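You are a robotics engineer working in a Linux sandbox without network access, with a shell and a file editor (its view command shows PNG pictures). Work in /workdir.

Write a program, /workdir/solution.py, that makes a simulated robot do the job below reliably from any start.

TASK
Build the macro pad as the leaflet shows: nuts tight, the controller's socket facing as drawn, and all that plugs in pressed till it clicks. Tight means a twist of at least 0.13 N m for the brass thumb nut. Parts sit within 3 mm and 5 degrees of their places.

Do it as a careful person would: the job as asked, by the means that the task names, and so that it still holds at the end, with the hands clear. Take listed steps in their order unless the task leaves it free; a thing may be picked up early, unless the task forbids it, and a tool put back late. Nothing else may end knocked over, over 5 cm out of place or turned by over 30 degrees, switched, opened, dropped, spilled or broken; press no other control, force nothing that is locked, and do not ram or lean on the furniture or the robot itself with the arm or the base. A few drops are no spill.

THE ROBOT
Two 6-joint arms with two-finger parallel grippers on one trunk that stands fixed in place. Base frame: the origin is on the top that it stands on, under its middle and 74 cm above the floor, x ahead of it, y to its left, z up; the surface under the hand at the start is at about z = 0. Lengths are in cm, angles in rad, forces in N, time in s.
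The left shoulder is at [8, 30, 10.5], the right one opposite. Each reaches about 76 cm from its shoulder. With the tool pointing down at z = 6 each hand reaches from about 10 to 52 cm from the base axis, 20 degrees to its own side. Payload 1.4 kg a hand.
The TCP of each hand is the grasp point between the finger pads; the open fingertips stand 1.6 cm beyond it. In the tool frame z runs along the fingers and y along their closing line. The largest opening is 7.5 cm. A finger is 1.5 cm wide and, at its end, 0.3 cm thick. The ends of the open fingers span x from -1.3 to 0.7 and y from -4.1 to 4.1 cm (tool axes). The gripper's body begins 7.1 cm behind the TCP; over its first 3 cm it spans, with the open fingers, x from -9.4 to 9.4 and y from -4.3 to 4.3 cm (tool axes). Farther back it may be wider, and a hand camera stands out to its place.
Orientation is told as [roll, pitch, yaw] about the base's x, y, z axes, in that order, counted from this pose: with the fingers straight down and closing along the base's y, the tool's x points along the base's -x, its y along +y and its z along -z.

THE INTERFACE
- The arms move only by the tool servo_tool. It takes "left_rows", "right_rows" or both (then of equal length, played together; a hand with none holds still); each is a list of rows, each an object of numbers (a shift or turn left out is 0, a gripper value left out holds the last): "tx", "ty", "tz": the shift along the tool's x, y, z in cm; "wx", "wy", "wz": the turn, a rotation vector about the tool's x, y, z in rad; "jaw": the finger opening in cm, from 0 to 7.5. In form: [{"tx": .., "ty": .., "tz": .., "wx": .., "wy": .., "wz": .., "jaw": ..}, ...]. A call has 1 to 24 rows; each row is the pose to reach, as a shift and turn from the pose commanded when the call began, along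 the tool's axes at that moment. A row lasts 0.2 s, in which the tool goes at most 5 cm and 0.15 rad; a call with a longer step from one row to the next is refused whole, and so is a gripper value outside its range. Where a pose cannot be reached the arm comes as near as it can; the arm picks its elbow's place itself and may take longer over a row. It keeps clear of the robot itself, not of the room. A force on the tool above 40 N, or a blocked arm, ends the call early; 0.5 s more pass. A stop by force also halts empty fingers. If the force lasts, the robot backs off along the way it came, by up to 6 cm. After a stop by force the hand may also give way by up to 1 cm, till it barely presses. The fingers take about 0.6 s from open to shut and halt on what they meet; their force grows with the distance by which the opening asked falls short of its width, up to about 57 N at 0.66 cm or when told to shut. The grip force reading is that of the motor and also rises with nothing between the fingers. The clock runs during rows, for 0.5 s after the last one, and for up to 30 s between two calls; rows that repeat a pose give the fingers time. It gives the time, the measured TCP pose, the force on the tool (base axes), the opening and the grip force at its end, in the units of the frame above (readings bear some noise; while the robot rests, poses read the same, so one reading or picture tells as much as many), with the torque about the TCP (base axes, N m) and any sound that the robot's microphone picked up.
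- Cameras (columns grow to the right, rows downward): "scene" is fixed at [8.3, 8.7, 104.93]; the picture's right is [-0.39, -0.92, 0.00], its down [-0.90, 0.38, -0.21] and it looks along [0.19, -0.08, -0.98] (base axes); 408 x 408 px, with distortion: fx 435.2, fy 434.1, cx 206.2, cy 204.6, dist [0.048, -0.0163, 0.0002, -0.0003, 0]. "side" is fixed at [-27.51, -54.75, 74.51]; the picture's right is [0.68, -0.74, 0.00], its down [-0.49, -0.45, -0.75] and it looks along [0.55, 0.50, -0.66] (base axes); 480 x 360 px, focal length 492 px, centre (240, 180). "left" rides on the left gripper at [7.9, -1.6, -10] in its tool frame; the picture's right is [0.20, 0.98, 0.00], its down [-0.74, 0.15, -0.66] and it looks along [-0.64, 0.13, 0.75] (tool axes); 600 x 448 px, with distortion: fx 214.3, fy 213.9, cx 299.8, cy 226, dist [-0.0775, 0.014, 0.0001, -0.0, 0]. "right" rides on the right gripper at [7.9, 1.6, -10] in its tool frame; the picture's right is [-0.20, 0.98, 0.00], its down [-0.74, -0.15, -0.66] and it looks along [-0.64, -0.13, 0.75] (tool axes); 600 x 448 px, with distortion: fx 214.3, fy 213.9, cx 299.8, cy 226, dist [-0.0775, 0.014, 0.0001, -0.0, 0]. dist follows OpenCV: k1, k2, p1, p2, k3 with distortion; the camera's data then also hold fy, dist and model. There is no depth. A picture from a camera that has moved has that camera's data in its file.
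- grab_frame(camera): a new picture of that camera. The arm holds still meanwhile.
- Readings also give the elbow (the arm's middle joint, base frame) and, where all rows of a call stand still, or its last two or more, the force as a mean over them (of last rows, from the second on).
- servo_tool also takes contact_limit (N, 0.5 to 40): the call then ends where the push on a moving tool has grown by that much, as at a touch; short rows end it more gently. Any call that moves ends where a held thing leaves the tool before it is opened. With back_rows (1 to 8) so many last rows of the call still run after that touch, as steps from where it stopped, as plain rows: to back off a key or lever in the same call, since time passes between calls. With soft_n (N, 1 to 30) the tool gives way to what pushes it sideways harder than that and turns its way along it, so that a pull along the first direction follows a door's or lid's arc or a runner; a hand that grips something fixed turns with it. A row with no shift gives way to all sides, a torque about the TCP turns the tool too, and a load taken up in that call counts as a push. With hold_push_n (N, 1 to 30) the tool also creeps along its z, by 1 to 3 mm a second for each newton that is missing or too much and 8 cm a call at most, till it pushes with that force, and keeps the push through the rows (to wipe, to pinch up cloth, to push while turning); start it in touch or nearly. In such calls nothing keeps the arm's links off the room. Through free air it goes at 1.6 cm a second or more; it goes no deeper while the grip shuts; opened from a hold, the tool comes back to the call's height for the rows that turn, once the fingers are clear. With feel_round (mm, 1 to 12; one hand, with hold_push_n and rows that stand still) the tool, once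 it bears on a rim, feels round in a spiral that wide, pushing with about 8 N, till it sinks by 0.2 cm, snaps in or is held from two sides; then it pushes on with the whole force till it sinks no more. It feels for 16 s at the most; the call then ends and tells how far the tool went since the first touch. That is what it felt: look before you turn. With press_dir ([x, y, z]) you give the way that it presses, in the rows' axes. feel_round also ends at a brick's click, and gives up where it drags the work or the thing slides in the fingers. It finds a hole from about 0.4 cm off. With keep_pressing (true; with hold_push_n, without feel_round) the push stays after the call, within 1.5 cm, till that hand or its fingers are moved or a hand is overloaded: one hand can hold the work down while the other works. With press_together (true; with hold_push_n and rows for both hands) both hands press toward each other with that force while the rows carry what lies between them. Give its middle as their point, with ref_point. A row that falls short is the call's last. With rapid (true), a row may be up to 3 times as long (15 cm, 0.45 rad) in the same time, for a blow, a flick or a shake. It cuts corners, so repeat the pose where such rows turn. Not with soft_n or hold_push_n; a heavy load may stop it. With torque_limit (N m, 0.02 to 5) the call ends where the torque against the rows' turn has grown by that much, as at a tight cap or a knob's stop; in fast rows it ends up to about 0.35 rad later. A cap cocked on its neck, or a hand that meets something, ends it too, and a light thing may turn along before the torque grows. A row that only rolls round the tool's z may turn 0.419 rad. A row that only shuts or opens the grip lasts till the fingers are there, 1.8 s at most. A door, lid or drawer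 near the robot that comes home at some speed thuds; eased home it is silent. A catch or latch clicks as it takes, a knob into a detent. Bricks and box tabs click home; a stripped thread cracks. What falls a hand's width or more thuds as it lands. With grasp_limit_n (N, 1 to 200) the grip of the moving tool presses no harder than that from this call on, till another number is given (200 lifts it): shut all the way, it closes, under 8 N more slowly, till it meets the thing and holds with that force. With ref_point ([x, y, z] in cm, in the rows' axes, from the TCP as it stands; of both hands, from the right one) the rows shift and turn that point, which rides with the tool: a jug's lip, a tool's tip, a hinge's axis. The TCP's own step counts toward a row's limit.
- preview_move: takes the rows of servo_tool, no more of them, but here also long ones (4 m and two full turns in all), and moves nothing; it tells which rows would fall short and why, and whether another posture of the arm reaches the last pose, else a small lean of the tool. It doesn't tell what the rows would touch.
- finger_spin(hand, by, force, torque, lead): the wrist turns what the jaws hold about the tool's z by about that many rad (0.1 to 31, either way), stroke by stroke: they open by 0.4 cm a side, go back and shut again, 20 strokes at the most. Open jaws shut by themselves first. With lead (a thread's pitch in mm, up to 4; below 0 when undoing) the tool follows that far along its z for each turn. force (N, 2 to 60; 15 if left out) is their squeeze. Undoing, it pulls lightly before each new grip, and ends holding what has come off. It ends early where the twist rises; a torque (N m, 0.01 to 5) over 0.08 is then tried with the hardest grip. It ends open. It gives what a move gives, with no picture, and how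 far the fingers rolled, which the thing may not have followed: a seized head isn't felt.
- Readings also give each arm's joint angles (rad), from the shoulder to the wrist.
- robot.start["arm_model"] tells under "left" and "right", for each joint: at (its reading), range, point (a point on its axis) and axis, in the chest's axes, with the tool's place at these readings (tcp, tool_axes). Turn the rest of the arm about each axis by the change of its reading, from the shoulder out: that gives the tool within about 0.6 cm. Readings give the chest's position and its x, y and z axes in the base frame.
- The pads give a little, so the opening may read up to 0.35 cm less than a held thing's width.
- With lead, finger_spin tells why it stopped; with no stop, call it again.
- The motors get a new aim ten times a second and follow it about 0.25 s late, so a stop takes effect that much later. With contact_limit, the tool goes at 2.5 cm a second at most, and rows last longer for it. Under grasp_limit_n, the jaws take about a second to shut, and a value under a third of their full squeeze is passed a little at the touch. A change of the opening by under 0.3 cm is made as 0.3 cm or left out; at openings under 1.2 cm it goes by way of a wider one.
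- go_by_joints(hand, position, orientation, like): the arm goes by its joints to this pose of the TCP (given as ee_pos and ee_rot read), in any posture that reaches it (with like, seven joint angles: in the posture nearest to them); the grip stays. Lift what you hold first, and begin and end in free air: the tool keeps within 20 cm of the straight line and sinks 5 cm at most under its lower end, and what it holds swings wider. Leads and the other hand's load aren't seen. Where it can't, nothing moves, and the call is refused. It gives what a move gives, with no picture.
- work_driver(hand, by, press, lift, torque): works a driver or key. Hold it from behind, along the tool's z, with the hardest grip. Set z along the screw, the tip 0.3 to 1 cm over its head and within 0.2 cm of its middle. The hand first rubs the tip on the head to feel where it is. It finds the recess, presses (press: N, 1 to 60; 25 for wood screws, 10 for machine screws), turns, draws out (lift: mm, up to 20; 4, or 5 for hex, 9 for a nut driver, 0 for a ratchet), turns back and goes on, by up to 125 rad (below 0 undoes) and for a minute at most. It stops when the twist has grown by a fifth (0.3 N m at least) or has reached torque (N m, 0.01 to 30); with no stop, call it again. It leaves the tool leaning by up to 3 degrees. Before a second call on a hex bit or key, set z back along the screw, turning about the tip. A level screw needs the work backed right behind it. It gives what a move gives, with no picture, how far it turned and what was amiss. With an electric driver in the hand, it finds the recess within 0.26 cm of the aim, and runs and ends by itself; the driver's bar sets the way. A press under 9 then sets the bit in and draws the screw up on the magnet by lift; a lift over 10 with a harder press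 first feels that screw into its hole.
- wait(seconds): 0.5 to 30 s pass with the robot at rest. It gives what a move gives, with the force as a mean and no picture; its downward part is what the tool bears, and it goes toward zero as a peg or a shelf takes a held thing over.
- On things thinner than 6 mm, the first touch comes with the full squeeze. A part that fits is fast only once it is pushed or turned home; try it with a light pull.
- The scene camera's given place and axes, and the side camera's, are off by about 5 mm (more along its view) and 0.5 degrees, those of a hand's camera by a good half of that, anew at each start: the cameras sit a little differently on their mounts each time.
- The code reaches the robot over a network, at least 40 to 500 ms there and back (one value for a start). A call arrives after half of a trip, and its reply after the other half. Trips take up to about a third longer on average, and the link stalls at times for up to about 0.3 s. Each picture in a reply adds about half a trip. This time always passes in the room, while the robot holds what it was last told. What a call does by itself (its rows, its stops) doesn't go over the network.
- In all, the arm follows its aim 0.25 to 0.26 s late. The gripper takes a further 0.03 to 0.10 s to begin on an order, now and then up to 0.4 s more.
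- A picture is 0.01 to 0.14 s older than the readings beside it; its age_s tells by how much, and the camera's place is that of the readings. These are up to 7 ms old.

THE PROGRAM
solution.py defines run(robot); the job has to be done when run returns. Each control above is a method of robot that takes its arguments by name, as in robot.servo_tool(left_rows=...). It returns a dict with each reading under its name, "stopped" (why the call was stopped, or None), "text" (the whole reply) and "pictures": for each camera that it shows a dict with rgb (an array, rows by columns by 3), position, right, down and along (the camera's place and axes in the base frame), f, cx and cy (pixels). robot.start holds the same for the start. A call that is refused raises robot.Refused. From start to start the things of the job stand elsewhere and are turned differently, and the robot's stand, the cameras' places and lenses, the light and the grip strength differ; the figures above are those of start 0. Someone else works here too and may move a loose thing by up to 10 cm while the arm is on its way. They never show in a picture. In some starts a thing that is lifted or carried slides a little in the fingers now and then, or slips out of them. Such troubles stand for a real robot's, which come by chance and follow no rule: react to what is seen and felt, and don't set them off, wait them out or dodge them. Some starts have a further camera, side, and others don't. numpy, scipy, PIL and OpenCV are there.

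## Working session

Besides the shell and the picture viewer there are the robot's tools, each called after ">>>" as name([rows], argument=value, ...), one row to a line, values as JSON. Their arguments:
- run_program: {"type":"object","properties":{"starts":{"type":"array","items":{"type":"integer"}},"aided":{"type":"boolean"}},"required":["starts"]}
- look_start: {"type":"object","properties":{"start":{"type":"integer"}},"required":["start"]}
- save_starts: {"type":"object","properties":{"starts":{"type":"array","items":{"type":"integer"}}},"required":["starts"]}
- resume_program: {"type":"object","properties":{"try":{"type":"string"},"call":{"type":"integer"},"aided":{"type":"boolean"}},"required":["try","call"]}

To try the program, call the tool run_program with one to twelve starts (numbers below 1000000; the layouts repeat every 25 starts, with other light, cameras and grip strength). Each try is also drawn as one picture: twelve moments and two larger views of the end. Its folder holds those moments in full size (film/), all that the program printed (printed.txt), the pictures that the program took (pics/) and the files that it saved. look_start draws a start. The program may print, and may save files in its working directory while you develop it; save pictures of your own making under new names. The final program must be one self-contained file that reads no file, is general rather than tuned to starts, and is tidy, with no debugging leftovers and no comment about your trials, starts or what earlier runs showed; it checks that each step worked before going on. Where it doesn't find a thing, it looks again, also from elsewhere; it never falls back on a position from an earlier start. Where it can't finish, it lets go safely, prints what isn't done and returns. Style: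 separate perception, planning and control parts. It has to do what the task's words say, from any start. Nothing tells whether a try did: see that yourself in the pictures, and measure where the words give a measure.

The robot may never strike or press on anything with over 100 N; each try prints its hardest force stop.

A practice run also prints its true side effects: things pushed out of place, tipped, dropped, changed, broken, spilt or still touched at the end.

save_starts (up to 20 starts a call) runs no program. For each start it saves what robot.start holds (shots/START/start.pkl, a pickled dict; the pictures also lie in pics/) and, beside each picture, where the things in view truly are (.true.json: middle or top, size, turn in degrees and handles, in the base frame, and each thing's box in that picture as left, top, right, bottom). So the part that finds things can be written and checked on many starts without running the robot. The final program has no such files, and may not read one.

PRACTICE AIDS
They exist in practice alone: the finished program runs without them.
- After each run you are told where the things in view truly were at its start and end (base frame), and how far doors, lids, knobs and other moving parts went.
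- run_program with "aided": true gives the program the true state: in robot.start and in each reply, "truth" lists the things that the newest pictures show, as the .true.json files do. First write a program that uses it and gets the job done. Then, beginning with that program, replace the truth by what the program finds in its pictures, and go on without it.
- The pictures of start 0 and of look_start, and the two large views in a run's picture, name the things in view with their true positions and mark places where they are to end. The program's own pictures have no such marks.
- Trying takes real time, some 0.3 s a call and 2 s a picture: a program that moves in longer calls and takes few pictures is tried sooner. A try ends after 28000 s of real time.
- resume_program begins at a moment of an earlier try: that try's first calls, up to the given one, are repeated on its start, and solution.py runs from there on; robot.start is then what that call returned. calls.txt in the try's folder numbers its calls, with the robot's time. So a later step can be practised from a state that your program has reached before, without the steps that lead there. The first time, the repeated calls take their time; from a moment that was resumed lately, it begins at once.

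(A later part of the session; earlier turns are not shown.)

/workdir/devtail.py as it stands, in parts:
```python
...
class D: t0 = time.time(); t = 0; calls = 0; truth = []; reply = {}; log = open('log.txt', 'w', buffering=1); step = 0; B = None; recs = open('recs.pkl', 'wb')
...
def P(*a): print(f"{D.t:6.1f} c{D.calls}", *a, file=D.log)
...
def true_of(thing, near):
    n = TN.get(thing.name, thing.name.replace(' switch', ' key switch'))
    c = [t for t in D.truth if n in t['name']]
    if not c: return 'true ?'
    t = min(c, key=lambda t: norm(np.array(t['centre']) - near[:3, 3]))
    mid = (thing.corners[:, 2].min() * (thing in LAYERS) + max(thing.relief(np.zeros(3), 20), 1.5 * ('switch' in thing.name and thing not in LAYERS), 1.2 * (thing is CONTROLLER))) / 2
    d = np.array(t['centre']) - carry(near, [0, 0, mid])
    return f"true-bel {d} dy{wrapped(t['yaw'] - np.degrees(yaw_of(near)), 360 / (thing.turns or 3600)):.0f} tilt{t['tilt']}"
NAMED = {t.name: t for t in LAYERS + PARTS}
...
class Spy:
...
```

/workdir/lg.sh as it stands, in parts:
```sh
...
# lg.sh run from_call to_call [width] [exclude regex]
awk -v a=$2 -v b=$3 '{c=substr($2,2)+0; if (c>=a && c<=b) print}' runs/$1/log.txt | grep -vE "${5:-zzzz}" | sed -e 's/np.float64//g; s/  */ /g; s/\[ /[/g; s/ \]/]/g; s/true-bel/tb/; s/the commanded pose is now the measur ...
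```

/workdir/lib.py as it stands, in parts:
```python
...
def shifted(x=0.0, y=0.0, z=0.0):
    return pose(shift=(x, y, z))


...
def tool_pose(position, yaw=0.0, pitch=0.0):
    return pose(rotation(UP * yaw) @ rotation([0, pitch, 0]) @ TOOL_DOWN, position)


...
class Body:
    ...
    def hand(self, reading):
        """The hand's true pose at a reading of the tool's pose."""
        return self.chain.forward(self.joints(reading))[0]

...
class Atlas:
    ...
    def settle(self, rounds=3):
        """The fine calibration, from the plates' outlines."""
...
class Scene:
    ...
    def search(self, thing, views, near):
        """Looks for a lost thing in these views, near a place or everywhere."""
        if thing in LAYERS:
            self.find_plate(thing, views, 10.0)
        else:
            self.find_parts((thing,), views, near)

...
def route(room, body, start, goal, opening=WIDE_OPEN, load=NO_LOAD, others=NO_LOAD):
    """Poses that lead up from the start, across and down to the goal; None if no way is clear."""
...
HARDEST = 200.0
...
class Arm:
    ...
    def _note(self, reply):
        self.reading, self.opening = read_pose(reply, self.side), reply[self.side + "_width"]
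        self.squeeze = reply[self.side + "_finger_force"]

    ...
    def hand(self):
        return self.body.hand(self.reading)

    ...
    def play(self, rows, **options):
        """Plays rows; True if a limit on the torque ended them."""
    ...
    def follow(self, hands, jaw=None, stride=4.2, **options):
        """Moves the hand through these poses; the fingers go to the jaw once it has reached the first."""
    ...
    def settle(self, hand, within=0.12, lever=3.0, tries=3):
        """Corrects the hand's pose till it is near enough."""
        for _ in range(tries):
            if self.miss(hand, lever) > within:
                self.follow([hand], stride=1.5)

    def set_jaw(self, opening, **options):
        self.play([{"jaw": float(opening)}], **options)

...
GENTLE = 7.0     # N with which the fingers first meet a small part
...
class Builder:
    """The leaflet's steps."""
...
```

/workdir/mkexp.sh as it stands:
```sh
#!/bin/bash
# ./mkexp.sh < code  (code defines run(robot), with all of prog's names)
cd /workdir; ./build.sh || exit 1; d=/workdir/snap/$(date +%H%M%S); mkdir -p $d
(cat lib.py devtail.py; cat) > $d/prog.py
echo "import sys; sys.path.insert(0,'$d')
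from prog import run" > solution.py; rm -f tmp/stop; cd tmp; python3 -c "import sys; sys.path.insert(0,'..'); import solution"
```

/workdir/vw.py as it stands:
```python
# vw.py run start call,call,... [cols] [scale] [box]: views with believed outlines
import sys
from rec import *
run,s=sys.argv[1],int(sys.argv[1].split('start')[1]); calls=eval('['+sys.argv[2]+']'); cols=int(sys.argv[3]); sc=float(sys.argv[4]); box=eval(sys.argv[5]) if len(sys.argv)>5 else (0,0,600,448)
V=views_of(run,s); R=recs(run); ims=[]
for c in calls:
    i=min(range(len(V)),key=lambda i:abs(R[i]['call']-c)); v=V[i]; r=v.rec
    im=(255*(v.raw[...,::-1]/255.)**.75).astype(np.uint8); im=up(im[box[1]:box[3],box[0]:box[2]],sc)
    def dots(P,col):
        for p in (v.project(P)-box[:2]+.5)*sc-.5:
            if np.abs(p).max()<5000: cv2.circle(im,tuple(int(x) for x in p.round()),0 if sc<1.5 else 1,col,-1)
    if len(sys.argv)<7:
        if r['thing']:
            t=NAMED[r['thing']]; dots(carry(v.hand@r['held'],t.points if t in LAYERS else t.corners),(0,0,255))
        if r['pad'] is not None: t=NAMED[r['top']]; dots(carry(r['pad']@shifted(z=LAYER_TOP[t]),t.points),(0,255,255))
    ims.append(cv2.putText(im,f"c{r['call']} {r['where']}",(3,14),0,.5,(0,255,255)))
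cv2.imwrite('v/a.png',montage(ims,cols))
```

```bash
cd /workdir; n=$(grep -n "plug in the display" runs/042_start4/log.txt | cut -d: -f1); sed -n "$n,$((n+26))p" runs/042_start4/log.txt | sed -e 's/np.float64//g; s/  */ /g; s/\[ /[/g; s/ \]/]/g; s/true-bel/tb/' | cut -c1-330; grep -B3 -A1 "missed" runs/042_start[029]/log.txt | sed -e 's/np.float64//g; s/  */ /g; s/\[ /[/g; s/ \]/]/g; s/true-bel/tb/; s/runs.042_//; s/.log.txt//' | grep -E "take|confirm|TROUBLE|fingers|closed" | cut -c1-150
```

```text
 848.9 c553 ===== 13 plug in the display (real 1706 s, cpu 42)
 848.9 c553 take display [45.47 -55.79 0.] y35 t0.0 right cost 1.8 yaw 180 at [0. 0. 1.96] pitch 0 fit=True touch=False
 853.0 c555 confirm [0.27 -0.12 0. 0. 0. 0.46] tb [-0.16 0.03 0.01] dy-1 tilt0 ['ay 0.96', 'ay 0.69']
 864.4 c567 closed w2.91 gf48.8 F[0.4, 0.3, -0.5] [0.01 -0.05 0.3 0.08 -0.14 -0.03]
 866.0 c569 in hand ok 21/22 [-0.15 0. 0.01 0. 0. -0.] tb [-0.01 0.03 0.05] dy-1 tilt2
 866.0 c569 taken w2.91 gf49.0 F[-0.2, 0.4, 0.0] held [-0.16 -0. 0.29 0. -0. 0.] tb [-0.02 0.03 0.05] dy-1 tilt2
 874.1 c572 in hand NO 11/22 [0.34 0. 0. -0. -0. 0.] tb [-0.07 0.22 0.1] dy0 tilt2
 874.1 c572 pad 131/142 good=True [-0.03 0.05 -0.25 -0.12]
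 879.1 c578 in hand NO 14/22 [0. 0. 0. -0. 0. 0.] tb [-0.11 0.25 0.1] dy-1 tilt2
 879.1 c578 pad 91/116 good=True [-0.03 0.06 -0.26 -0.05]
 879.1 c578 rim [0.2 0.35 0.38] held moved [-0.09 -0.02 0.14] w2.91 gf48.8 F[0.4, -1.0, 5.8] tb [-0.17 0.32 0.24] dy-1 tilt2 yaw 0
 907.2 c592 seek False 14 [-0.04 0.09 0.38] [0.07 -0. 0.38] [0.04 0.05 0.38] [0.02 -0.07 0.41] [-0.14 0.16 0.41] [-0.02 0.16 0.38] [-0.1 0.02 0.39] [0.15 0.17 0.39] [-0.13 -0.05 0.39] [-0.07 0.27 0.39] [0.17 -0.02 0.4] [-0.25 0.3 0.38] [-0.13 0.06 0.41] [-0.02 0.13 0.39]
 908.9 c594 in hand NO 9/23 [0.04 0. -0. -0. -0. 0.] tb [-0.11 0.36 0.22] dy-0 tilt2
 908.9 c594 pad 132/142 good=True [-0.04 0.02 -0.24 -0.18]
 912.3 c598 in hand NO 13/23 [0.02 0. -0. -0. -0. 0.] tb [-0.19 0.29 0.25] dy-1 tilt2
 912.3 c598 pad 96/124 good=True [-0.02 0.04 -0.28 -0.09]
 912.3 c598 rim [-0.12 -0.21 0.38] held moved [-0. -0. 0.01] w2.91 gf49.2 F[0.7, -0.6, 5.2] tb [-0.19 0.3 0.26] dy-1 tilt2 yaw 2
 940.5 c612 seek False 14 [-0.08 0.01 0.39] [0.08 0.06 0.43] [-0.02 0.16 0.4] [0.04 -0.05 0.39] [-0.03 0.06 0.41] [-0.15 0.15 0.4] [0.03 0.15 0.4] [-0.22 0.08 0.39] [0.19 0.16 0.39] [0.23 0.02 0.38] [-0.19 -0.04 0.42] [0.02 0.18 0.42] [0.08 -0.18 0.37] [-0.07 0.28 0.4]
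 942.0 c614 in hand NO 9/23 [0.06 -0. 0. 0. -0. -0.] tb [-0.15 0.37 0.28] dy0 tilt2
 942.0 c614 pad 115/127 good=True [-0.03 0.03 -0.24 -0.09]
 945.6 c618 in hand NO 14/23 [0.02 0. -0. -0. -0. 0.] tb [-0.17 0.32 0.26] dy-0 tilt2
 945.6 c618 pad 91/113 good=True [0.02 0.08 -0.26 0.18]
 945.6 c618 rim [-0.06 0.43 0.38] held moved [0.01 0. -0.02] w2.91 gf48.3 F[-0.2, -0.9, 5.5] tb [-0.16 0.32 0.24] dy-0 tilt2 yaw -2
 973.8 c632 seek False 14 [-0.01 0.14 0.4] [0.01 -0.11 0.41] [-0.01 0.01 0.39] [-0.07 0.07 0.38] [0.06 0.07 0.4] [-0.15 0.01 0.38] [-0.17 0.15 0.4] [0.02 0.18 0.42] [0.18 -0.04 0.41] [0.18 0.22 0.39] [-0.06 0.05 0.43] [-0.06 0.32 0.39] [-0.13 -0.09 0.41] [0.06 -0.04 0.39]
 973.8 c632 TROUBLE the display does not go into its seat ['_run_code', '<module>', 'attempt', 'plug', 'insert']
 973.8 c632 held [4.98 -49.06 2.19] y141 t0.2 tb [-0.18 0.36 0.22] dy-0 tilt2 w2.91 gf49.1 F[-0.7, 0.2, 4.1]
 973.8 c632 put display [4. -59. 0.] y171 t0.0
start0- 975.5 c591 take red switch [46.69 -28.24 0.] y-16 t0.0 right cost 0.1 yaw 90 at [0. 0. 2.4] pitch 0 fit=True touch=False
start0- 979.6 c593 confirm [-0.08 0.02 0. 0. 0. 0.39] tb [-0.12 0.1 0.05] dy-0 tilt0 ['ch 0.99']
start0- 992.3 c605 closed w1.43 gf56.8 F[-0.4, -0.4, -0.2] [-0.09 -0.01 0.13 0.03 0.1 0.11]
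start0:1001.9 c613 TROUBLE the fingers have missed the red switch ['plug', 'insert', 'fetch', 'take', 'close_on']
start0-1001.9 c613 fingers [46.64 -28.2 2.82] y-106 t179.7 w0.28 gf57.0 F[0.3, -0.1, 0.9]
start0-1079.3 c668 take green switch [31.73 3.08 0.] y32 t0.0 right cost 0.0 yaw 90 at [0. 0. 2.4] pitch 0 fit=True touch=False
start0-1084.3 c670 confirm [0.02 0.1 0. 0. 0. -1.85] tb [-0.09 -0.17 0.05] dy3 tilt0 ['ch 0.96']
start0-1094.1 c679 closed w1.43 gf57.8 F[2.2, 2.1, 0.1] [0.07 0.02 0.19 -0.01 0.01 0.07]
start0:1103.9 c688 TROUBLE the fingers have missed the green switch ['plug', 'insert', 'fetch', 'take', 'close_on']
start0-1103.9 c688 fingers [31.84 3.31 2.83] y-59 t179.4 w0.33 gf10.6 F[-0.8, -0.6, 1.1]
start2- 798.9 c470 fingers [47.34 -16.95 3.05] y-174 t179.3 w3.86 gf0.0 F[-0.3, 1.2, 8.4]
start2- 800.2 c472 take display [47.38 -16.96 0.] y-174 t0.0 right cost 2.3 yaw 180 at [0.31 -0. 1.94] pitch 11 fit=False touch=False
start2- 802.5 c474 confirm [0.06 0.1 0. 0. 0. 0.] tb [0.08 -0.03 0.01] dy0 tilt0 ['ay 0.98']
start2: 815.9 c486 TROUBLE the fingers have missed the display ['insert', 'fetch', 'put_aside', 'take', 'close_on']
start2- 815.9 c486 fingers [46.86 -17.13 1.78] y-174 t169.1 w0.0 gf15.3 F[-0.3, -0.2, 0.5]
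start2-1024.1 c626 take green switch [2.63 -10.15 0.] y-34 t0.0 left cost 0.2 yaw 0 at [0. 0. 2.4] pitch 0 fit=True touch=False
start2-1034.0 c630 confirm [-0.03 0.11 0. 0. 0. 1.35] tb [0.04 -0.06 0.05] dy-1 tilt0 ['ch 0.98']
start2-1046.6 c642 closed w1.45 gf51.8 F[0.3, 0.3, -0.6] [-0.05 0.03 0.27 -0.17 0.11 0.05]
start2:1055.0 c650 TROUBLE the fingers have missed the green switch ['plug', 'insert', 'fetch', 'take', 'close_on']
start2-1055.0 c650 fingers [2.66 -10.17 2.9] y148 t179.1 w0.36 gf7.2 F[0.0, 0.3, -0.4]
start9- 347.8 c217 take nut [20.96 -43.66 0.] y-12 t0.0 right cost 0.1 yaw -105 at [0. 0. 1.96] pitch 0 fit=True touch=False
start9- 357.1 c219 confirm [-0.06 0.13 0. 0. 0. -0.] tb [-0.03 0.42 0.05] dy0 tilt0 ['ut 0.89', 'ut 0.82']
start9: 368.7 c231 TROUBLE the fingers have missed the nut ['start_nut', 'insert', 'fetch', 'take', 'close_on']
start9- 368.7 c231 fingers [21.11 -43.73 2.13] y64 t179.6 w0.0 gf12.5 F[0.4, 0.2, 0.0]
start9:1202.4 c791 TROUBLE the fingers have missed the red keycap ['attempt', 'plug', 'insert', 'press_home', 'close_on']
start9-1202.4 c791 fingers [24.19 -14.86 4.44] y-90 t179.9 w0.0 gf26.8 F[-0.4, -0.2, -0.6]
```

```bash
cd /workdir; cat > tmp/exp7.py <<'EOF'
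def run(robot):
    spy = Spy(robot); D.B = B = Builder(spy); H = B.handler; arm = H.right
    H.scene.table_end = -55
    def err(h): return f"{(arm.hand[:3, 3] - h[:3, 3])}"
    for (x, y, yaw) in ((18, -23, 0.4), (26, -38, -1.5), (32, 3, 0), (46, -28, 0.3), (47, -17, 0)):
        h = tool_pose([x, y, 7.0], yaw)
        for mode in 'abc':
            arm.follow(route(H.room, arm.body, arm.hand, shifted(z=3) @ h), 2.5)
            out = []
            arm.follow([shifted(z=1.4) @ h], stride=2.0); arm.settle(shifted(z=1.4) @ h, 0.1)
            arm.follow([h], stride=0.7); out.append(err(h))
            if mode == 'a':
                for _ in range(3): arm.settle(h, 0.09, tries=1)
                out.append(err(h))
            if mode == 'c':
                arm._note(spy.wait(seconds=1.0)); out.append('wait' + err(h))
                arm.play([{}] * 2); out.append('still' + err(h))
                arm.play([{}] * 2); out.append('still' + err(h))
            arm.set_jaw(0, grasp_limit_n=GENTLE); out.append('gentle' + err(h))
            arm.set_jaw(0, grasp_limit_n=HARDEST); out.append('hard' + err(h))
            P((x, y, yaw), mode, *out)
EOF
./mkexp.sh < tmp/exp7.py
```

```text
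(no output)
```

>>> run_program(starts=[23])

```text
start 23: the program crashed; ended at 110 s after 90 calls; force stops 1, the hardest at 40 N; side effects: none; picture: runs/045_start23/film.png
truly, at the start (base frame, cm): macro pad base middle [12.3, -16.9, 1.6], turned 178.0 degrees; cork sheet middle [40.0, -17.3, 1.3], turned -90.0 degrees; green circuit board middle [34.9, -45.2, 2.0], turned -92.0 degrees; white spacer middle [39.6, -41.5, 1.3], turned -90.0 degrees; macro pad switch plate middle [25.8, 4.6, 1.4], turned -98.0 degrees; orange top frame middle [39.6, 5.5, 1.4], turned -90.0 degrees; brass thumb nut middle [46.7, -41.6, 0.7], turned -172.0 degrees; brass thumb nut middle [30.3, -12.4, 0.7], turned 128.0 degrees; blue controller board middle [30.6, -24.5, 0.6], turned 168.0 degrees; small display middle [40.0, 8.5, 0.5], turned 1.0 degrees; red key switch middle [46.1, -45.3, 0.8], turned 163.0 degrees; yellow key switch middle [23.7, -31.8, 0.8], turned 170.0 degrees; green key switch middle [20.7, -43.3, 0.8], turned -180.0 degrees; blue key switch middle [24.4, -42.9, 0.8], turned -132.0 degrees; red keycap middle [33.5, 4.3, 0.6], turned 103.0 degrees; yellow keycap middle [45.0, -1.2, 0.6], turned -43.0 degrees
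truly, at the end (base frame, cm): macro pad base middle [12.3, -16.9, 1.6], turned 178.0 degrees; cork sheet middle [40.0, -17.3, 1.3], turned -90.0 degrees; green circuit board middle [34.9, -45.2, 2.0], turned -92.0 degrees; white spacer middle [39.6, -41.5, 1.3], turned -90.0 degrees; macro pad switch plate middle [25.8, 4.6, 1.4], turned -98.0 degrees; orange top frame middle [39.6, 5.5, 1.4], turned -90.0 degrees; brass thumb nut middle [46.7, -41.6, 0.7], turned -172.0 degrees; brass thumb nut middle [30.3, -12.4, 0.7], turned 128.0 degrees; blue controller board middle [30.6, -24.5, 0.6], turned 168.0 degrees; small display middle [40.0, 8.5, 0.5], turned 1.0 degrees; red key switch middle [46.1, -45.3, 0.8], turned 163.0 degrees; yellow key switch middle [23.7, -31.8, 0.8], turned 170.0 degrees; green key switch middle [20.7, -43.3, 0.8], turned -180.0 degrees; blue key switch middle [24.4, -42.9, 0.8], turned -132.0 degrees; red keycap middle [33.8, -2.3, 0.6], turned 101.0 degrees; yellow keycap middle [45.0, -1.2, 0.6], turned -43.0 degrees
Traceback (most recent call last):
  File "/workdir/snap/153238/prog.py", line 2867, in run
    arm.set_jaw(0, grasp_limit_n=GENTLE); out.append('gentle' + err(h))
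    ~~~~~~~~~~~^^^^^^^^^^^^^^^^^^^^^^^^^
  File "/workdir/snap/153238/prog.py", line 2153, in set_jaw
    self.play([{"jaw": float(opening)}], **options)
    ~~~~~~~~~^^^^^^^^^^^^^^^^^^^^^^^^^^^^^^^^^^^^^^
  File "/workdir/snap/153238/prog.py", line 2108, in play
    raise Trouble(reply["stopped"])
prog.Trouble: stopped in row 1 (right hand): the force on the tool passed its limit at 40 N (the readings are from after the stop); the commanded pose is now the measured one
```

```bash
cd /workdir; d=$(ls -d runs/045*); sed -e 's/  */ /g; s/\[ /[/g; s/ \]/]/g' $d/log.txt | cut -c1-330
```

```text
 10.8 c9 (18, -23, 0.4) a [0.25 0.15 0.17] [0.06 -0.06 -0.02] gentle[-0.02 -0.03 -0.03] hard[-0.02 -0.03 -0.03]
 18.0 c15 (18, -23, 0.4) b [-0.05 0.02 0.04] gentle[-0.09 0.01 -0.1] hard[-0.09 0.01 -0.1]
 29.6 c25 (18, -23, 0.4) c [-0.05 -0.02 -0.04] wait[-0.08 -0.01 -0.03] still[-0.08 -0.01 -0.04] still[-0.08 -0.01 -0.04] gentle[-0.05 -0.06 -0.06] hard[-0.05 -0.06 -0.06]
 42.3 c34 (26, -38, -1.5) a [0.05 -0.12 -0.04] [-0.04 0.08 -0.09] gentle[0.04 0.03 -0.07] hard[0.02 0.04 -0.06]
 51.1 c42 (26, -38, -1.5) b [-0.08 0.01 0.15] gentle[-0.12 0.03 0.01] hard[-0.12 0.03 0.01]
 62.2 c51 (26, -38, -1.5) c [-0.02 -0.01 -0.04] wait[-0.03 0.04 -0.1] still[-0.03 0.04 -0.1] still[-0.03 0.04 -0.1] gentle[-0.02 0.02 -0.15] hard[-0.03 0.02 -0.15]
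 76.9 c62 (32, 3, 0) a [-0.08 -0.02 -0.07] [0.05 0.05 -0.12] gentle[0.04 0.06 0.13] hard[0.03 0.05 0.12]
 84.9 c69 (32, 3, 0) b [0.1 0.12 -0.19] gentle[0.09 0.05 -0.24] hard[0.1 0.04 -0.25]
 97.6 c80 (32, 3, 0) c [0.04 -0.13 -0.06] wait[0.04 -0.14 -0.05] still[0.04 -0.14 -0.05] still[0.04 -0.14 -0.05] gentle[0.11 -0.12 0.15] hard[0.11 -0.12 0.15]
 110.0 c90 ! ['stopped in row 1 (right hand): the force on the tool passed its limit at 40 N (the readings are from after the stop); the commanded pose is now the measured one']
 110.0 c90 TROUBLE stopped in row 1 (right hand): the force on the tool passed its limit at 40 N (the readings are from after the stop); the commanded pose is now the measured one ['_run_module_as_main', '_run_code', '<module>', 'set_jaw', 'play']
```

```bash
cd /workdir; grep -n "^FINGERTIP\|^def finger_corners" -A6 src/*.py | head -40; cat > tmp/f2.py <<'EOF'
import sys,glob,re,numpy as np
A=lambda s:np.array([float(x) for x in s.split()])
out={}
for d in sorted(glob.glob(f'runs/04[012]_*')):
    if not glob.glob(d+'/log.txt'): continue
    for l in open(d+'/log.txt'):
        m=re.search(r' take (.*?) \[(.*?)\].* (left|right) cost.*fit=(\w+)',l)
        if m: name=m[1].split()[-1]; p=A(m[2]); fit=m[4]=='True'; r=np.hypot(p[0]-6,p[1]-(30 if m[3]=='left' else -30)); k=0
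        m=re.search(r'closed w([\d.]+) .*\[(.*?)\]$',l)
        if m and fit: out.setdefault(name,[]).append((A(m[2])[2],float(m[1]),r,k)); k+=1
for n in ('switch','keycap','display','nut','knob'):
    a=np.array(out[n]); print(n, 'mean z',a[:,0].mean().round(2),'sd',a[:,0].std().round(2), 'far', a[a[:,2]>33,0].mean().round(2), a[a[:,2]>33,0].std().round(2),'near',a[a[:,2]<=33,0].mean().round(2), a[a[:,2]<=33,0].std().round(2))
    if n=='switch': print(' '.join(f"{z:.2f}:{w:.2f}{'*'*int(k)}" for z,w,r,k in sorted(out[n])))
EOF
python3 tmp/f2.py
```

```text
src/30_view.py:12:def finger_corners(opening, side):
src/30_view.py-13-    return np.array([(x, side * (opening / 2 + y), z) for far, near, thick, z in FINGER_SLICES
src/30_view.py-14-                     for x in (far, near) for y in (0, thick)])
src/30_view.py-15-
src/30_view.py-16-
src/30_view.py-17-def box_corners(xs, ys, zs):
src/30_view.py-18-    return np.array([(x, y, z) for x in xs for y in ys for z in zs], float)
switch mean z 0.07 sd 0.08 far 0.11 0.1 near 0.05 0.06
-0.06:1.34 -0.06:1.35 -0.03:1.37 -0.02:1.35 -0.02:1.35 0.00:1.34 0.00:1.36 0.00:1.36 -0.00:1.36 0.01:1.34 0.02:1.34 0.02:1.36 0.02:1.36 0.03:1.36 0.04:1.34 0.04:1.36 0.05:1.36 0.05:1.37 0.05:1.37 0.07:1.34 0.08:1.35 0.08:1.36 0.08:1.36 0.08:1.37 0.09:1.36 0.10:1.36 0.10:1.40 0.12:1.35 0.12:1.35 0.13:1.43 0.14:1.35 0.14:1.36 0.15:1.34 0.16:1.36 0.17:1.36* 0.19:1.43 0.20:1.36 0.27:1.45 0.28:1.45
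keycap mean z 0.1 sd 0.09 far 0.14 0.09 near 0.07 0.08
display mean z 0.13 sd 0.09 far 0.14 0.09 near 0.08 0.08
nut mean z 0.05 sd 0.1 far 0.07 0.11 near 0.02 0.07
knob mean z 0.04 sd 0.02 far nan nan near 0.04 0.02/workdir/tmp/f2.py:12: RuntimeWarning: Mean of empty slice.
  a=np.array(out[n]); print(n, 'mean z',a[:,0].mean().round(2),'sd',a[:,0].std().round(2), 'far', a[a[:,2]>33,0].mean().round(2), a[a[:,2]>33,0].std().round(2),'near',a[a[:,2]<=33,0].mean().round(2), a[a[:,2]<=33,0].std().round(2))
numpy/_core/_methods.py:144: RuntimeWarning: invalid value encountered in scalar divide
  ret = ret.dtype.type(ret / rcount)
numpy/_core/_methods.py:222: RuntimeWarning: Degrees of freedom <= 0 for slice
  ret = _var(a, axis=axis, dtype=dtype, out=out, ddof=ddof,
numpy/_core/_methods.py:180: RuntimeWarning: invalid value encountered in divide
  arrmean = um.true_divide(arrmean, div, out=arrmean,
numpy/_core/_methods.py:214: RuntimeWarning: invalid value encountered in scalar divide
  ret = ret.dtype.type(ret / rcount)
```

```bash
cd /workdir; grep -E "home|TOP" runs/042_start4/log.txt | head -3 | cut -c1-170; python3 vw.py 042_start4 "569,572,578,594" 4 3 "(230,215,350,335)"; grep -n "^def in_hand" -B2 -A22 src/*.py | cut -d- -f2- | cut -c1-170; grep -n "^class Fit" -A62 src/*.py | cut -d- -f3- | cut -c1-170
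```

```text
 846.0 c551   home True [-0.01  0.15  0.4 ] w0.88 gf53.0 F[0.7, -0.7, 6.0] true-bel [-0.1   0.2  -0.21] dy-1 tilt0
1016.1 c665   home True [0.07 0.02 0.03] w1.36 gf53.0 F[0.7, 1.5, 4.2] true-bel [-0.13  0.25  0.22] dy0 tilt1
1048.5 c692   home True [ 0.13  0.   -0.07] w1.36 gf52.9 F[1.2, -0.3, 4.8] true-bel [-0.14  0.3   0.31] dy-0 tilt3
145-
146-
src/33_parts.py:147:def in_hand(view, thing, guess):
148-    """The pose of a thing in the fingers; None if the view does not show it well."""
149-    if thing in LAYERS:
150-        fit = Sighting(view, thing, guess, 0.3)
151-        if fit.good:
152-            return fit.frame
153-        lengthwise = (inverse(fit.frame) @ guess)[0, 3]      # with both ends hidden, the view can't tell this
154-        return fit.frame @ shifted(x=lengthwise) if fit.agreeing >= max(45, 0.6 * fit.shown) else None
155-    fit = Fit([view], thing, guess, IN_HAND, (5, 3, 2, 2))
156-    return fit.frame if fit.agreeing >= max(7, 0.65 * fit.shown) else None
157-
158-
src/32_plates.py:72:class Fit:
    """The pose near a guess at which a thing's rims best match some views."""

    def __init__(self, views, thing, guess, spread, reaches):
        self.frame, prior = guess, np.diag(np.asarray(spread, float) ** -2)
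        for reach in reaches:
            traces = [trace_rims(view, thing, self.frame, reach) for view in views]
            effect, gaps, spreads = (np.concatenate(part) for part in zip(*traces))
            prior_pull = prior @ twist_of(inverse(guess) @ self.frame)
            self.firm, pull, step, agreeing = rim_equations(effect, gaps, spreads, prior, prior_pull)
            self.frame = self.frame @ twisted(step)
        self.pull = pull + self.firm @ step
        self.agreeing, self.shown = int(agreeing.sum()), len(agreeing)      # how many samples agree, and of how many
        crosswise = agreeing[np.abs(effect[:, 0]) > np.abs(effect[:, 1])]
        self.anchored = crosswise.sum() >= 3                                # whether they fix its place lengthwise
        self.good = self.anchored and self.agreeing >= 25 and agreeing.mean() > 0.45 and crosswise.mean() >= 0.35
        self.refuted = self.shown >= 50 and agreeing.mean() < (0.3 if self.anchored else 0.55)


class Sighting(Fit):
    """What one view tells about a plate's pose relative to its camera."""

    def __init__(self, view, plate, guess, spread):
        super().__init__([view], plate, guess, spread * np.array([1, 1, 1, 0.12, 0.08, 0.08]), (8, 5, 3, 2, 2))
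        self.view, self.relative = view, inverse(view.camera) @ self.frame
        into_plate = adjoint(inverse(self.frame) @ view.hand)
        noise = into_plate @ np.diag(VIEW_NOISE ** 2) @ into_plate.T
        loosen = np.linalg.inv(np.eye(6) + self.firm @ noise)
        self.firm, self.pull = loosen @ self.firm, loosen @ self.pull

    def linearised(self, frame):
        gap = twist_of(inverse(self.view.camera @ self.relative) @ frame)
        weight = 1 / (1 + gap @ self.firm @ gap / 12)
        return weight * self.firm, weight * (self.firm @ gap + self.pull)


def match_plate(plate, grid, evidence):
    """The level poses (x, y, yaw) at which a plate best covers the evidence for it, with their scores."""
    span = np.arange(-28, 29) * grid.step
    x, y = np.meshgrid(span, span, indexing="ij")
    best, turns = np.full(grid.shape, -9.0, np.float32), np.zeros(grid.shape)
    for yaw in np.arange(0, 2 * math.pi / plate.turns, math.pi / 36):
        u, v = x * math.cos(yaw) + y * math.sin(yaw), y * math.cos(yaw) - x * math.sin(yaw)
        top = plate.covers(u, v)
        beside = ~top & (np.abs(u) < HALF_LENGTH + 1.0) & (np.abs(v) < HALF_WIDTH + 1.0)
        kernel = top / top.sum() - 0.8 * beside / beside.sum()
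        score = cv2.filter2D(evidence, -1, kernel.astype(np.float32), borderType=cv2.BORDER_CONSTANT)
        turns[score > best] = yaw
        best = np.maximum(best, score)
    peaks = np.argwhere((best == cv2.dilate(best, np.ones((13, 13)))) & (best > 0.2))
    found = [(float(best[i, j]), (grid.x[i, j], grid.y[i, j], turns[i, j])) for i, j in peaks]
    return sorted(found, reverse=True)


def best_views(views, frame, count):
    """The views that show most of a plate, and most sharply."""
    marks = carry(frame, [(u, v, 0) for u in (-10, -5, 0, 5, 10) for v in (-2.8, 2.8)])
    worth = [(np.minimum(view.sharpness(marks), 12) * view.shows(view.project(marks), 4)).sum() for view in views]
    return [views[i] for i in np.argsort(worth)[::-1][:count] if worth[i] > 20]


def lift_plate(views, plate, place, height):
    """A plate's full pose from its level pose in a mosaic, and the share of its rims that is seen."""

src/70_job.py:11:class Fitter:
    """Feels a small part that an arm holds into its seat."""

    def __init__(self, handler, arm, seat, target):
        self.handler, self.arm, self.seat, self.target = handler, arm, seat, target
        self.pad, self.clicks = handler.scene.pad, arm.clicks
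        self.heights = []      # at which the part has come to rest on the rim

    def offset(self):
        """Where the part is from its seat, in the pad's axes."""
        return carry(inverse(self.pad), (self.arm.hand @ self.arm.held)[:3, 3]) - self.seat.place

    def hand_at(self, across, height, yaw):
        return self.pad @ shifted(*across, height) @ self.target @ flat_pose(yaw=yaw) @ inverse(self.arm.held)

    def clicked(self):
        return self.arm.clicks > self.clicks

    def depth(self):
        """How far the part is below the rim."""
        return max(self.seat.rim, np.median(self.heights)) - self.offset()[2]

    def sunk(self):
        return self.clicked() or self.depth() > min(0.6 * self.seat.drop, 0.28)

    def touch_rim(self, across, yaw):
        """Sets the part down a little beside its seat, where its height is known, and so finds how it lies in the hand."""
        arm, seat = self.arm, self.seat
        clear = PAD_TOP + 0.7 - seat.place[2]
        self.handler.travel(arm, self.hand_at(across, clear, yaw))
        self.pad = see_pad(self.handler.scene, self.handler.look(arm))
        arm.settle(self.hand_at(across, clear - 0.5, yaw), 0.12, 7.0)
        arm.follow([self.hand_at(across, seat.rim + 0.3, yaw)], stride=0.7)
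        arm.press(TOUCH)
        self.pad = see_pad(self.handler.scene, self.handler.look(arm))
        error = self.offset()[2] - seat.rim
        if not (seat.drop > 0.5 and error < -0.35):
            ray = arm.held[:3, 3] - arm.body.camera_in_hand()[:3, 3]
            arm.held = shifted(*ray * error / ray[2]) @ arm.held
        self.heights = [seat.rim]

    def work_in(self):
        """Coaxes a part that has caught in its seat's mouth to sink."""
        if self.seat.part is KNOB:
            self.arm.nudge(list(disc(0.45, 0)[::3]) + [(0, 0, 0)])
        elif self.depth() > 0.07:
            self.arm.press(FIRM, twist=0.07)
            if not self.sunk():
                self.arm.press(TOUCH)

    def seek(self, search, hops):
        """Hops about the seat till the part sinks into it; False if it does not."""
        arm, lift = self.arm, 0.4 + min(self.seat.drop, 0.6)
        aim, lags = np.zeros(2), []      # how far the hand's aim has been shifted, and how the part stood from that
        for _ in range(hops):
            if self.sunk():
                break
            search.missed(self.offset()[:2])
            lags.append(self.offset()[:2] - aim)
            shift = search.best() - np.mean(lags[1:][-3:] or lags, 0) - aim
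            aim, across = aim + shift, self.pad[:2, :2] @ shift
            arm.nudge([(0, 0, SINK + lift)] + [(*across, z) for z in (SINK + lift, SINK + lift - 0.1, SINK, SINK / 2, 0, 0)])
            if self.depth() < 0.07:
```

View /workdir/v/a.png

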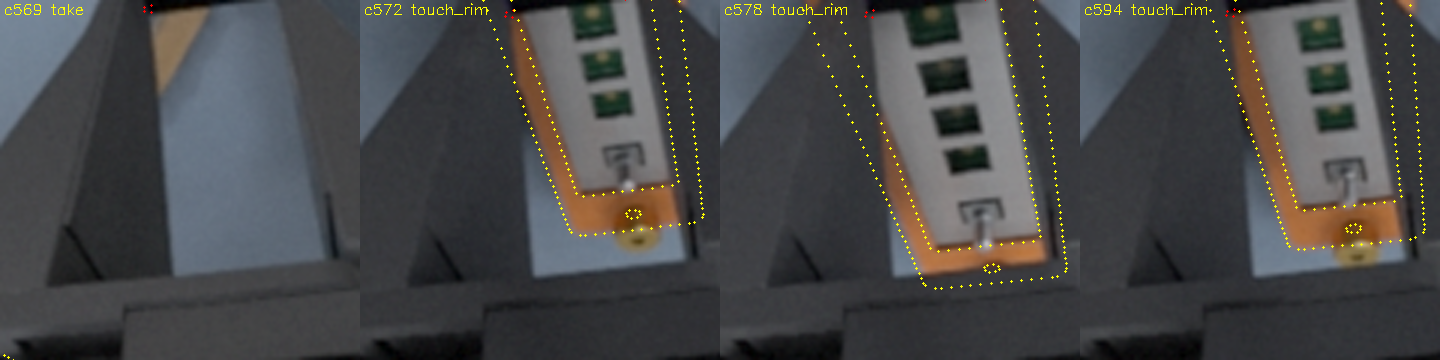

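```bash
cd /workdir; python3 vw.py 042_start4 "569,572,578,594" 4 3.6 "(255,165,355,240)"; cp v/a.png v/b.png; python3 vw.py 042_start2 "$(grep -A40 'plug in the display' runs/042_start2/log.txt | grep 'in hand' | awk '{print substr($2,2)}' | tail -4 | paste -sd,)" 4 3.6 "(255,165,355,240)"; python3 -c "
import cv2,numpy as np
cv2.imwrite('v/a.png',np.vstack([cv2.imread('v/b.png'),cv2.imread('v/a.png')]))"; grep -n "^IN_HAND" src/*.py; grep -n "^def trace_rims" -A48 src/32_plates.py | cut -d- -f2- | cut -c1-170
```

```text
src/33_parts.py:5:IN_HAND = np.array([0.2, 0.2, 0.03, 0.001, 0.001, 0.001])     # the same in the fingers, which square it up
22:def trace_rims(view, thing, frame, reach):
    """Looks for a thing's rims within reach (pixels) of where its pose puts them.

    Gives, for the samples that the view shows: how the pose moves each across its rim, how far it
    is from the rim in the picture, that distance's spread (infinite where no rim is seen).
    """
    to_camera = inverse(view.camera) @ frame

    def seen(local):
        return view.lens.project(carry(to_camera, local))

    points, across, flank, vague = thing.outline(seen, reach >= 4)
    pixels = seen(points)
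    keep = view.shows(pixels, 3) if len(points) else np.zeros(0, bool)
    if keep.sum() < 4:
        return np.zeros((0, 6)), np.zeros(0), np.zeros(0)
    points, pixels, across, flank, vague = (values[keep] for values in (points, pixels, across, flank, vague))

    pitch = 0.5 if reach < 4 else 1.0
    offsets = np.arange(-math.ceil(reach / pitch) - 4, math.ceil(reach / pitch) + 5) * pitch
    line = pixels[:, None] + across[:, None] * offsets[:, None]
    rgb = sample(view.rgb, line)
    step = steps_along(likeness(tones(rgb), *thing.shades), 4)
    if reach < 4:
        slope = np.linalg.norm(steps_along(rgb @ EDGE_MIX, 1), axis=-1)
        worth = slope * np.clip(cv2.dilate(step, np.ones((1, 5))) / 0.3, 0, 1) / 3.0
    else:
        worth = step * 3.0 * np.exp(-0.5 * (offsets / reach) ** 2)
    worth = worth * view.shows(line, 2)
    rows, best = np.arange(len(worth)), worth[:, 4:-4].argmax(1) + 4
    before, peak, after = (worth[rows, best + i] for i in (-1, 0, 1))
    found = (peak > 1.0) & (peak >= before) & (peak >= after)
    gaps = offsets[best] + pitch * 0.5 * (before - after) / np.minimum(before - 2 * peak + after, -1e-6)
    spreads = (0.3 + 1.0 / np.maximum(peak, 1.0) + 1.2 * flank) if reach < 4 else reach / 4 + flank / 2
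    moves = np.stack([((seen(points + 1e-3 * axis) - pixels) * across).sum(1) / 1e-3 for axis in np.eye(3)], 1)
    return np.hstack([moves, np.cross(points, moves)]), np.where(found, gaps, 0), np.where(found, spreads * vague, np.inf)


def rim_equations(effect, gaps, spreads, prior_firm, prior_pull):
    """Normal equations of the rim samples, with those that disagree with the rest weighed down."""
    step = np.zeros(6)
    for _ in range(4):
        weights = 1 / (spreads ** 2 + (gaps - effect @ step) ** 2)
        weights *= 1 / (1 + ((gaps - effect @ step) / (3 * spreads)) ** 2)
        firm, pull = effect.T @ (effect * weights[:, None]), -effect.T @ (weights * gaps)
        step = -np.linalg.solve(firm + prior_firm, pull + prior_pull)
    agreeing = np.isfinite(spreads) & (np.abs(gaps - effect @ step) < 2 * spreads)
    return firm, pull, step, agreeing
```

View /workdir/v/a.png

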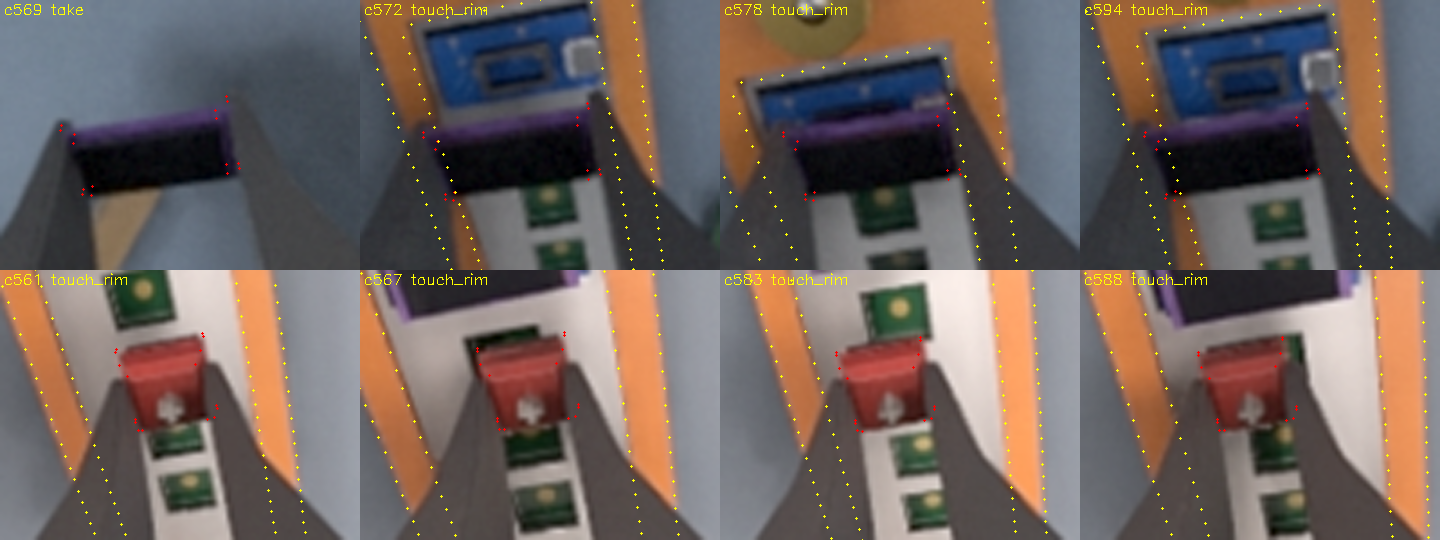

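```bash
cd /workdir; grep -h -A2 "preview" runs/042*/log.txt runs/043*/log.txt | grep -v "^--" | grep -vE "take|confirm|search" | cut -c1-420 | awk 'NR%7==1' | head -8; cat ck.py; cat ed.py; sed -n 1,12p src/30_view.py | cut -c1-160
```

```text
  99.2 c41    preview left hand would fall short: row 1, 2, 3 (row 1: the arm would meet the robot's body; short by 1.8 cm and 0.0 rad; no clear posture reaches the last pose from here)
1170.9 c775    preview left hand would fall short: row 1, 2, 3 (row 1: the arm would meet the robot's body; short by 1.9 cm and 0.052 rad; no clear posture reaches the last pose from here)
1188.0 c790    preview left hand would fall short: row 1, 2, 3 (row 1: the arm would meet the robot's body; short by 2.0 cm and 0.035 rad; no clear posture reaches the last pose from here)
1223.3 c808    preview left hand would fall short: row 1, 2, 3 (row 1: the arm would meet the robot's body; short by 1.8 cm and 0.017 rad; no clear posture reaches the last pose from here)
1256.8 c828    preview left hand would fall short: row 1, 2, 3 (row 1: the arm would meet the robot's body; short by 2.2 cm and 0.017 rad; no clear posture reaches the last pose from here)
1307.3 c853    preview left hand would fall short: row 1, 2, 3 (row 1: the arm would meet the robot's body; short by 2.2 cm and 0.017 rad; no clear posture reaches the last pose from here)
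 862.9 c534    preview left hand would fall short: row 1, 2, 3 (row 1: the arm would meet the robot's body; short by 1.1 cm and 0.017 rad; no clear posture reaches the last pose from here)
 877.6 c555    preview left hand would fall short: row 1, 2, 3 (row 1: the arm would meet the robot's body; short by 1.0 cm and 0.017 rad; no clear posture reaches the last pose from here)
from rec import *
import lib, gzip, time
def load(run, step):
    class U(pickle.Unpickler):
        def persistent_load(self, k): return None if k == 'robot' else NAMED[k]
        def find_class(self, m, n): return getattr(lib,n) if isinstance(getattr(lib,n.split('.')[0],None), type) and '.' not in n else super().find_class(m, n)
    return U(gzip.open(f'/workdir/runs/{run}/'+(f'step{step:02}' if step!='last' else 'last')+'.pkl.gz')).load()
def show(f): return f"{f[:3,3]} y{np.degrees(yaw_of(f)):.0f} t{np.degrees(tilt_of(f)):.1f}"
def sub(f,a,b,n=1):
    f='/workdir/src/'+f; s=open(f).read(); assert s.count(a)>=1,(f,a); open(f,'w').write(s.replace(a,b) if n==0 else s.replace(a,b,n))
def cut(f,a,b,new):
    """replace from the start of a up to (not including) b; b None = end"""
    f='/workdir/src/'+f; s=open(f).read(); i=s.index(a); j=s.index(b,i+1) if b else len(s); open(f,'w').write(s[:i]+new+s[j:])
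# ================================================================ perception: pictures

TABLE_RGB = np.array([95.0, 105.0, 115.0])      # every picture is balanced to give the table this colour
BARE, TAKEN = 1, 2                              # what a pixel shows: the table, or something on it
ROUND = np.linspace(0, 2 * math.pi, 16, endpoint=False)

# A finger, as corners of slices across it: x from, x to, thickness, z.
WIDE_OPEN, FINGERTIP = 7.5, 1.56
FINGER_SLICES = ((-0.55, 0.61, 0.28, FINGERTIP), (-2.53, 0.69, 0.65, -0.9), (-6.2, 0.8, 2.6, -5.3), (-7.0, 0.8, 2.6, -7.0))


def finger_corners(opening, side):
```

```bash
cd /workdir; cat src/33_parts.py | sed -n 1,146p
```

```text
# ================================================================ perception: small parts

BLOB_HEIGHT = 0.75
ON_TABLE = np.array([0.5, 0.5, 0.03, 0.005, 0.005, 0.3])      # how far a part on the table may be from a first guess
IN_HAND = np.array([0.2, 0.2, 0.03, 0.001, 0.001, 0.001])     # the same in the fingers, which square it up

PAINT_WEIGHTS = np.array([0.3, 1.5, 2.0])                    # hue counts most, since shadows and glare change the brightness

Find = collections.namedtuple("Find", "part score frame")


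def find_blobs(view, shade):
    """The places of the patches of a shade that are about as large as a small part."""
    low, high = np.array(SHADES[shade], np.float32).T
    mask = cv2.inRange(view.tones, low - TONE_BLUR / 2, high + TONE_BLUR / 2) & (255 * (view.clearance > 2)).astype(np.uint8)
    _, _, stats, middles = cv2.connectedComponentsWithStats(cv2.morphologyEx(mask, cv2.MORPH_CLOSE, np.ones((5, 5))))
    places = view.on_plane(middles[1:], BLOB_HEIGHT)
    scales = view.lens.focal[0] / carry(inverse(view.camera), places)[:, 2]
    areas, spans = stats[1:, 4] / scales ** 2, stats[1:, 2:4].max(1) / scales
    return places[(areas > 0.35) & (stats[1:, 4] > 8) & (spans < 6.5) & (view.sharpness(places) > 3)]


def closest_views(views, place, count):
    """The views that show a small place best."""
    ring = place + disc(1.2, 0)[::3]
    worth = np.array([view.sharpness(place) * (view.camera[2, 3] / norm(view.camera[:3, 3] - place))
                      * view.shows(view.project(ring), 3).mean() ** 2 for view in views])
    return [views[i] for i in np.argsort(-worth)[:count] if worth[i] > max(1.0, 0.55 * worth.max())]


def resemblance(view, part, frame):
    """How well a drawing of the part's colour at this pose matches the view: 1 at best."""
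    pixels = view.project(carry(frame, part.corners))
    corner = np.floor(pixels.min(0)) - 4
    width, height = np.minimum(np.ceil(pixels.max(0)) + 5 - corner, 200).astype(int)
    drawing = np.zeros((3 * height, 3 * width), np.uint8)
    for solid, value in [(part.corners, 255)] + [(solid, 0) for solid in part.trim]:
        fill_hull(drawing, 3 * (view.project(carry(frame, solid)) - corner) + 1, value)
    drawn = cv2.GaussianBlur(cv2.resize(drawing, (width, height), interpolation=cv2.INTER_AREA) / 255, (0, 0), 1.0)
    window = np.stack(np.meshgrid(np.arange(width), np.arange(height)), -1) + corner
    shown, rgb = view.shows(window, 2), sample(view.rgb, window)
    drawn, tone = drawn[shown], tones(rgb[shown])
    own = likeness(tone, part.shades[0]) * drawn
    if own.sum() < 1:
        return 0.0
    tint = (tone - NEUTRAL) * ([1, 0, 0] if part is KNOB else [0, 1, 2])
    usual = own @ tint / own.sum()
    seen = np.clip(tint @ usual / (usual @ usual), 0, 1)
    for shade in part.shades[1:]:
        seen = np.maximum(seen, drawn * likeness(tone, shade))
    return (1 - ((seen - drawn) ** 2).sum() / (drawn ** 2).sum()) * min(1.0, own.sum() / drawn.sum() / part.share)


def fit_part(views, part, place):
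    """The pose on the table near a place at which a part best matches the views."""
    fits = []
    for yaw in np.arange(0, math.pi / max(part.turns // 2, 1), 0.53) if part.turns else [0]:
        fit = Fit(views, part, flat_pose(*place[:2], 0, yaw), ON_TABLE, (8, 5, 4, 3, 2))
        for turned in (fit.frame, fit.frame @ HALF_TURN) if part.turns == 1 else (fit.frame,):
            looks = np.mean(sorted(resemblance(view, part, turned) for view in views)[-2:])
            fits.append((0.75 * looks + 0.25 * fit.agreeing / max(fit.shown, 20), levelled(turned, 0)))
    return Find(part, *max(fits, key=lambda fit: fit[0]))


class Patch:
    """The piece of a view round a small part, to which paintings of the part are compared."""

    def __init__(self, view, shade, place):
        pixels = view.project(place + disc(2.1, -0.3, 0.5))
        self.view, self.corner = view, np.floor(pixels.min(0))
        self.size = np.minimum(np.ceil(pixels.max(0)) - self.corner, 160).astype(int)
        window = np.stack(np.meshgrid(*map(np.arange, self.size)), -1) + self.corner
        rgb, self.shown = sample(view.rgb, window), view.shows(window, 2)
        self.tones = tones(rgb)
        own, bare = likeness(self.tones, shade) * self.shown + 1e-6, table_like(self.tones) * self.shown + 1e-6
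        own *= np.linalg.norm(self.tones[..., 1:], axis=-1) ** 4
        own, bare = (np.tensordot(weights, rgb, 2) / weights.sum() for weights in (own, bare))
        self.paints = np.array([bare, own, [0.25 * bare[0]] * 3, [1.5 * bare[0]] * 3], np.float32)
        self.weights = PAINT_WEIGHTS / max(norm(tones(own)[1:]), 0.3)
        self.blank = self.misfit(self.paints[0])

    def misfit(self, painting):
        square = (((self.tones - tones(painting)) * self.weights) ** 2).sum(-1)[self.shown]
        return (square / (square + 1)).sum()

    def gain(self, thing, frame):
        """How much better the thing at this pose explains the patch than bare table does, in square cm."""
        to_camera = inverse(self.view.camera) @ frame @ thing.lie
        canvas = np.zeros((3 * self.size[1], 3 * self.size[0]), np.uint8)
        for solid, paint in thing.solids[::1 if inverse(to_camera)[2, 3] > 0.6 else -1]:
            fill_hull(canvas, 3 * (self.view.lens.project(carry(to_camera, solid)) - self.corner) + 1, paint)
        painting = cv2.GaussianBlur(cv2.resize(self.paints[canvas], tuple(self.size), interpolation=cv2.INTER_AREA), (0, 0), 1.0)
        return (self.blank - self.misfit(painting)) * (to_camera[2, 3] / self.view.lens.focal[0]) ** 2


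def fit_stance(patches, thing, place):
    """The pose on the table near a place at which a painting of a thing best matches the patches, with its gain."""
    def climb(gain, spot, strides):
        for stride in strides:
            for _ in range(4):
                tries = [spot + way * stride * axis for axis in np.eye(3) for way in (1, -1)]
                better, there = max(((worth(other), other) for other in tries), key=lambda pair: pair[0])
                if better <= gain:
                    break
                gain, spot = better, there
        return gain, spot

    def worth(spot):
        return np.mean([patch.gain(thing, flat_pose(spot[0], spot[1], 0, 0.7 * spot[2])) for patch in patches])

    starts = [np.r_[place[:2], yaw / 0.7] for yaw in np.arange(0, 2 * math.pi / thing.turns, math.pi / 6)]
    rough = sorted((climb(worth(spot), spot, (0.3,)) for spot in starts), key=lambda pair: -pair[0])
    gain, spot = max((climb(*pair, (0.15, 0.07, 0.03)) for pair in rough[:3]), key=lambda pair: pair[0])
    return gain, flat_pose(spot[0], spot[1], 0, 0.7 * spot[2])


def find_toppled(views, part, place):
    """How a part lies at a place if it has toppled there; None if it has not."""
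    patches = [Patch(view, part.shades[0], place) for view in views]
    upright = max(fit_stance(patches, other, place)[0] for other in PARTS if other.solids and other.shades == part.shades)
    gain, frame, form = max(((*fit_stance(patches, form, place), form) for form in part.toppled), key=lambda fit: fit[0])
    return Find(form, 0.8, frame) if gain > max(0.4, upright * (1.1 if part is DISPLAY else 0.92)) else None


def find_parts(views, shades, allowed, unsteady):
    """For each patch of these shades in an allowed place, the part that it is most like; unsteady parts may have toppled."""
    finds = []
    for shade in shades:
        places = np.vstack([find_blobs(view, shade) for view in views])
        places = places[allowed(places[:, 0], places[:, 1])]
        while len(places):
            close = np.linalg.norm(places[:, None] - places, axis=-1) < 1.0
            place = np.median(places[close[close.sum(1).argmax()]], 0)
            places = places[np.linalg.norm(places - place, axis=1) > 1.6]
            near = closest_views(views, place, 3)
            if near:
                fits = [fit_part(near, part, place) for part in PARTS if shade in part.shades]
                finds.append(max(fits, key=lambda find: find.score))
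                finds += filter(None, (find_toppled(near, part, place) for part in unsteady if shade == part.shades[0]))
    kept = []
    for find in sorted(finds, key=lambda find: (find.part in PARTS, -find.score)):
        if find.score > find.part.least and all(distance(find.frame, other.frame) > 1.4 for other in kept):
            kept.append(find)
    return kept
```

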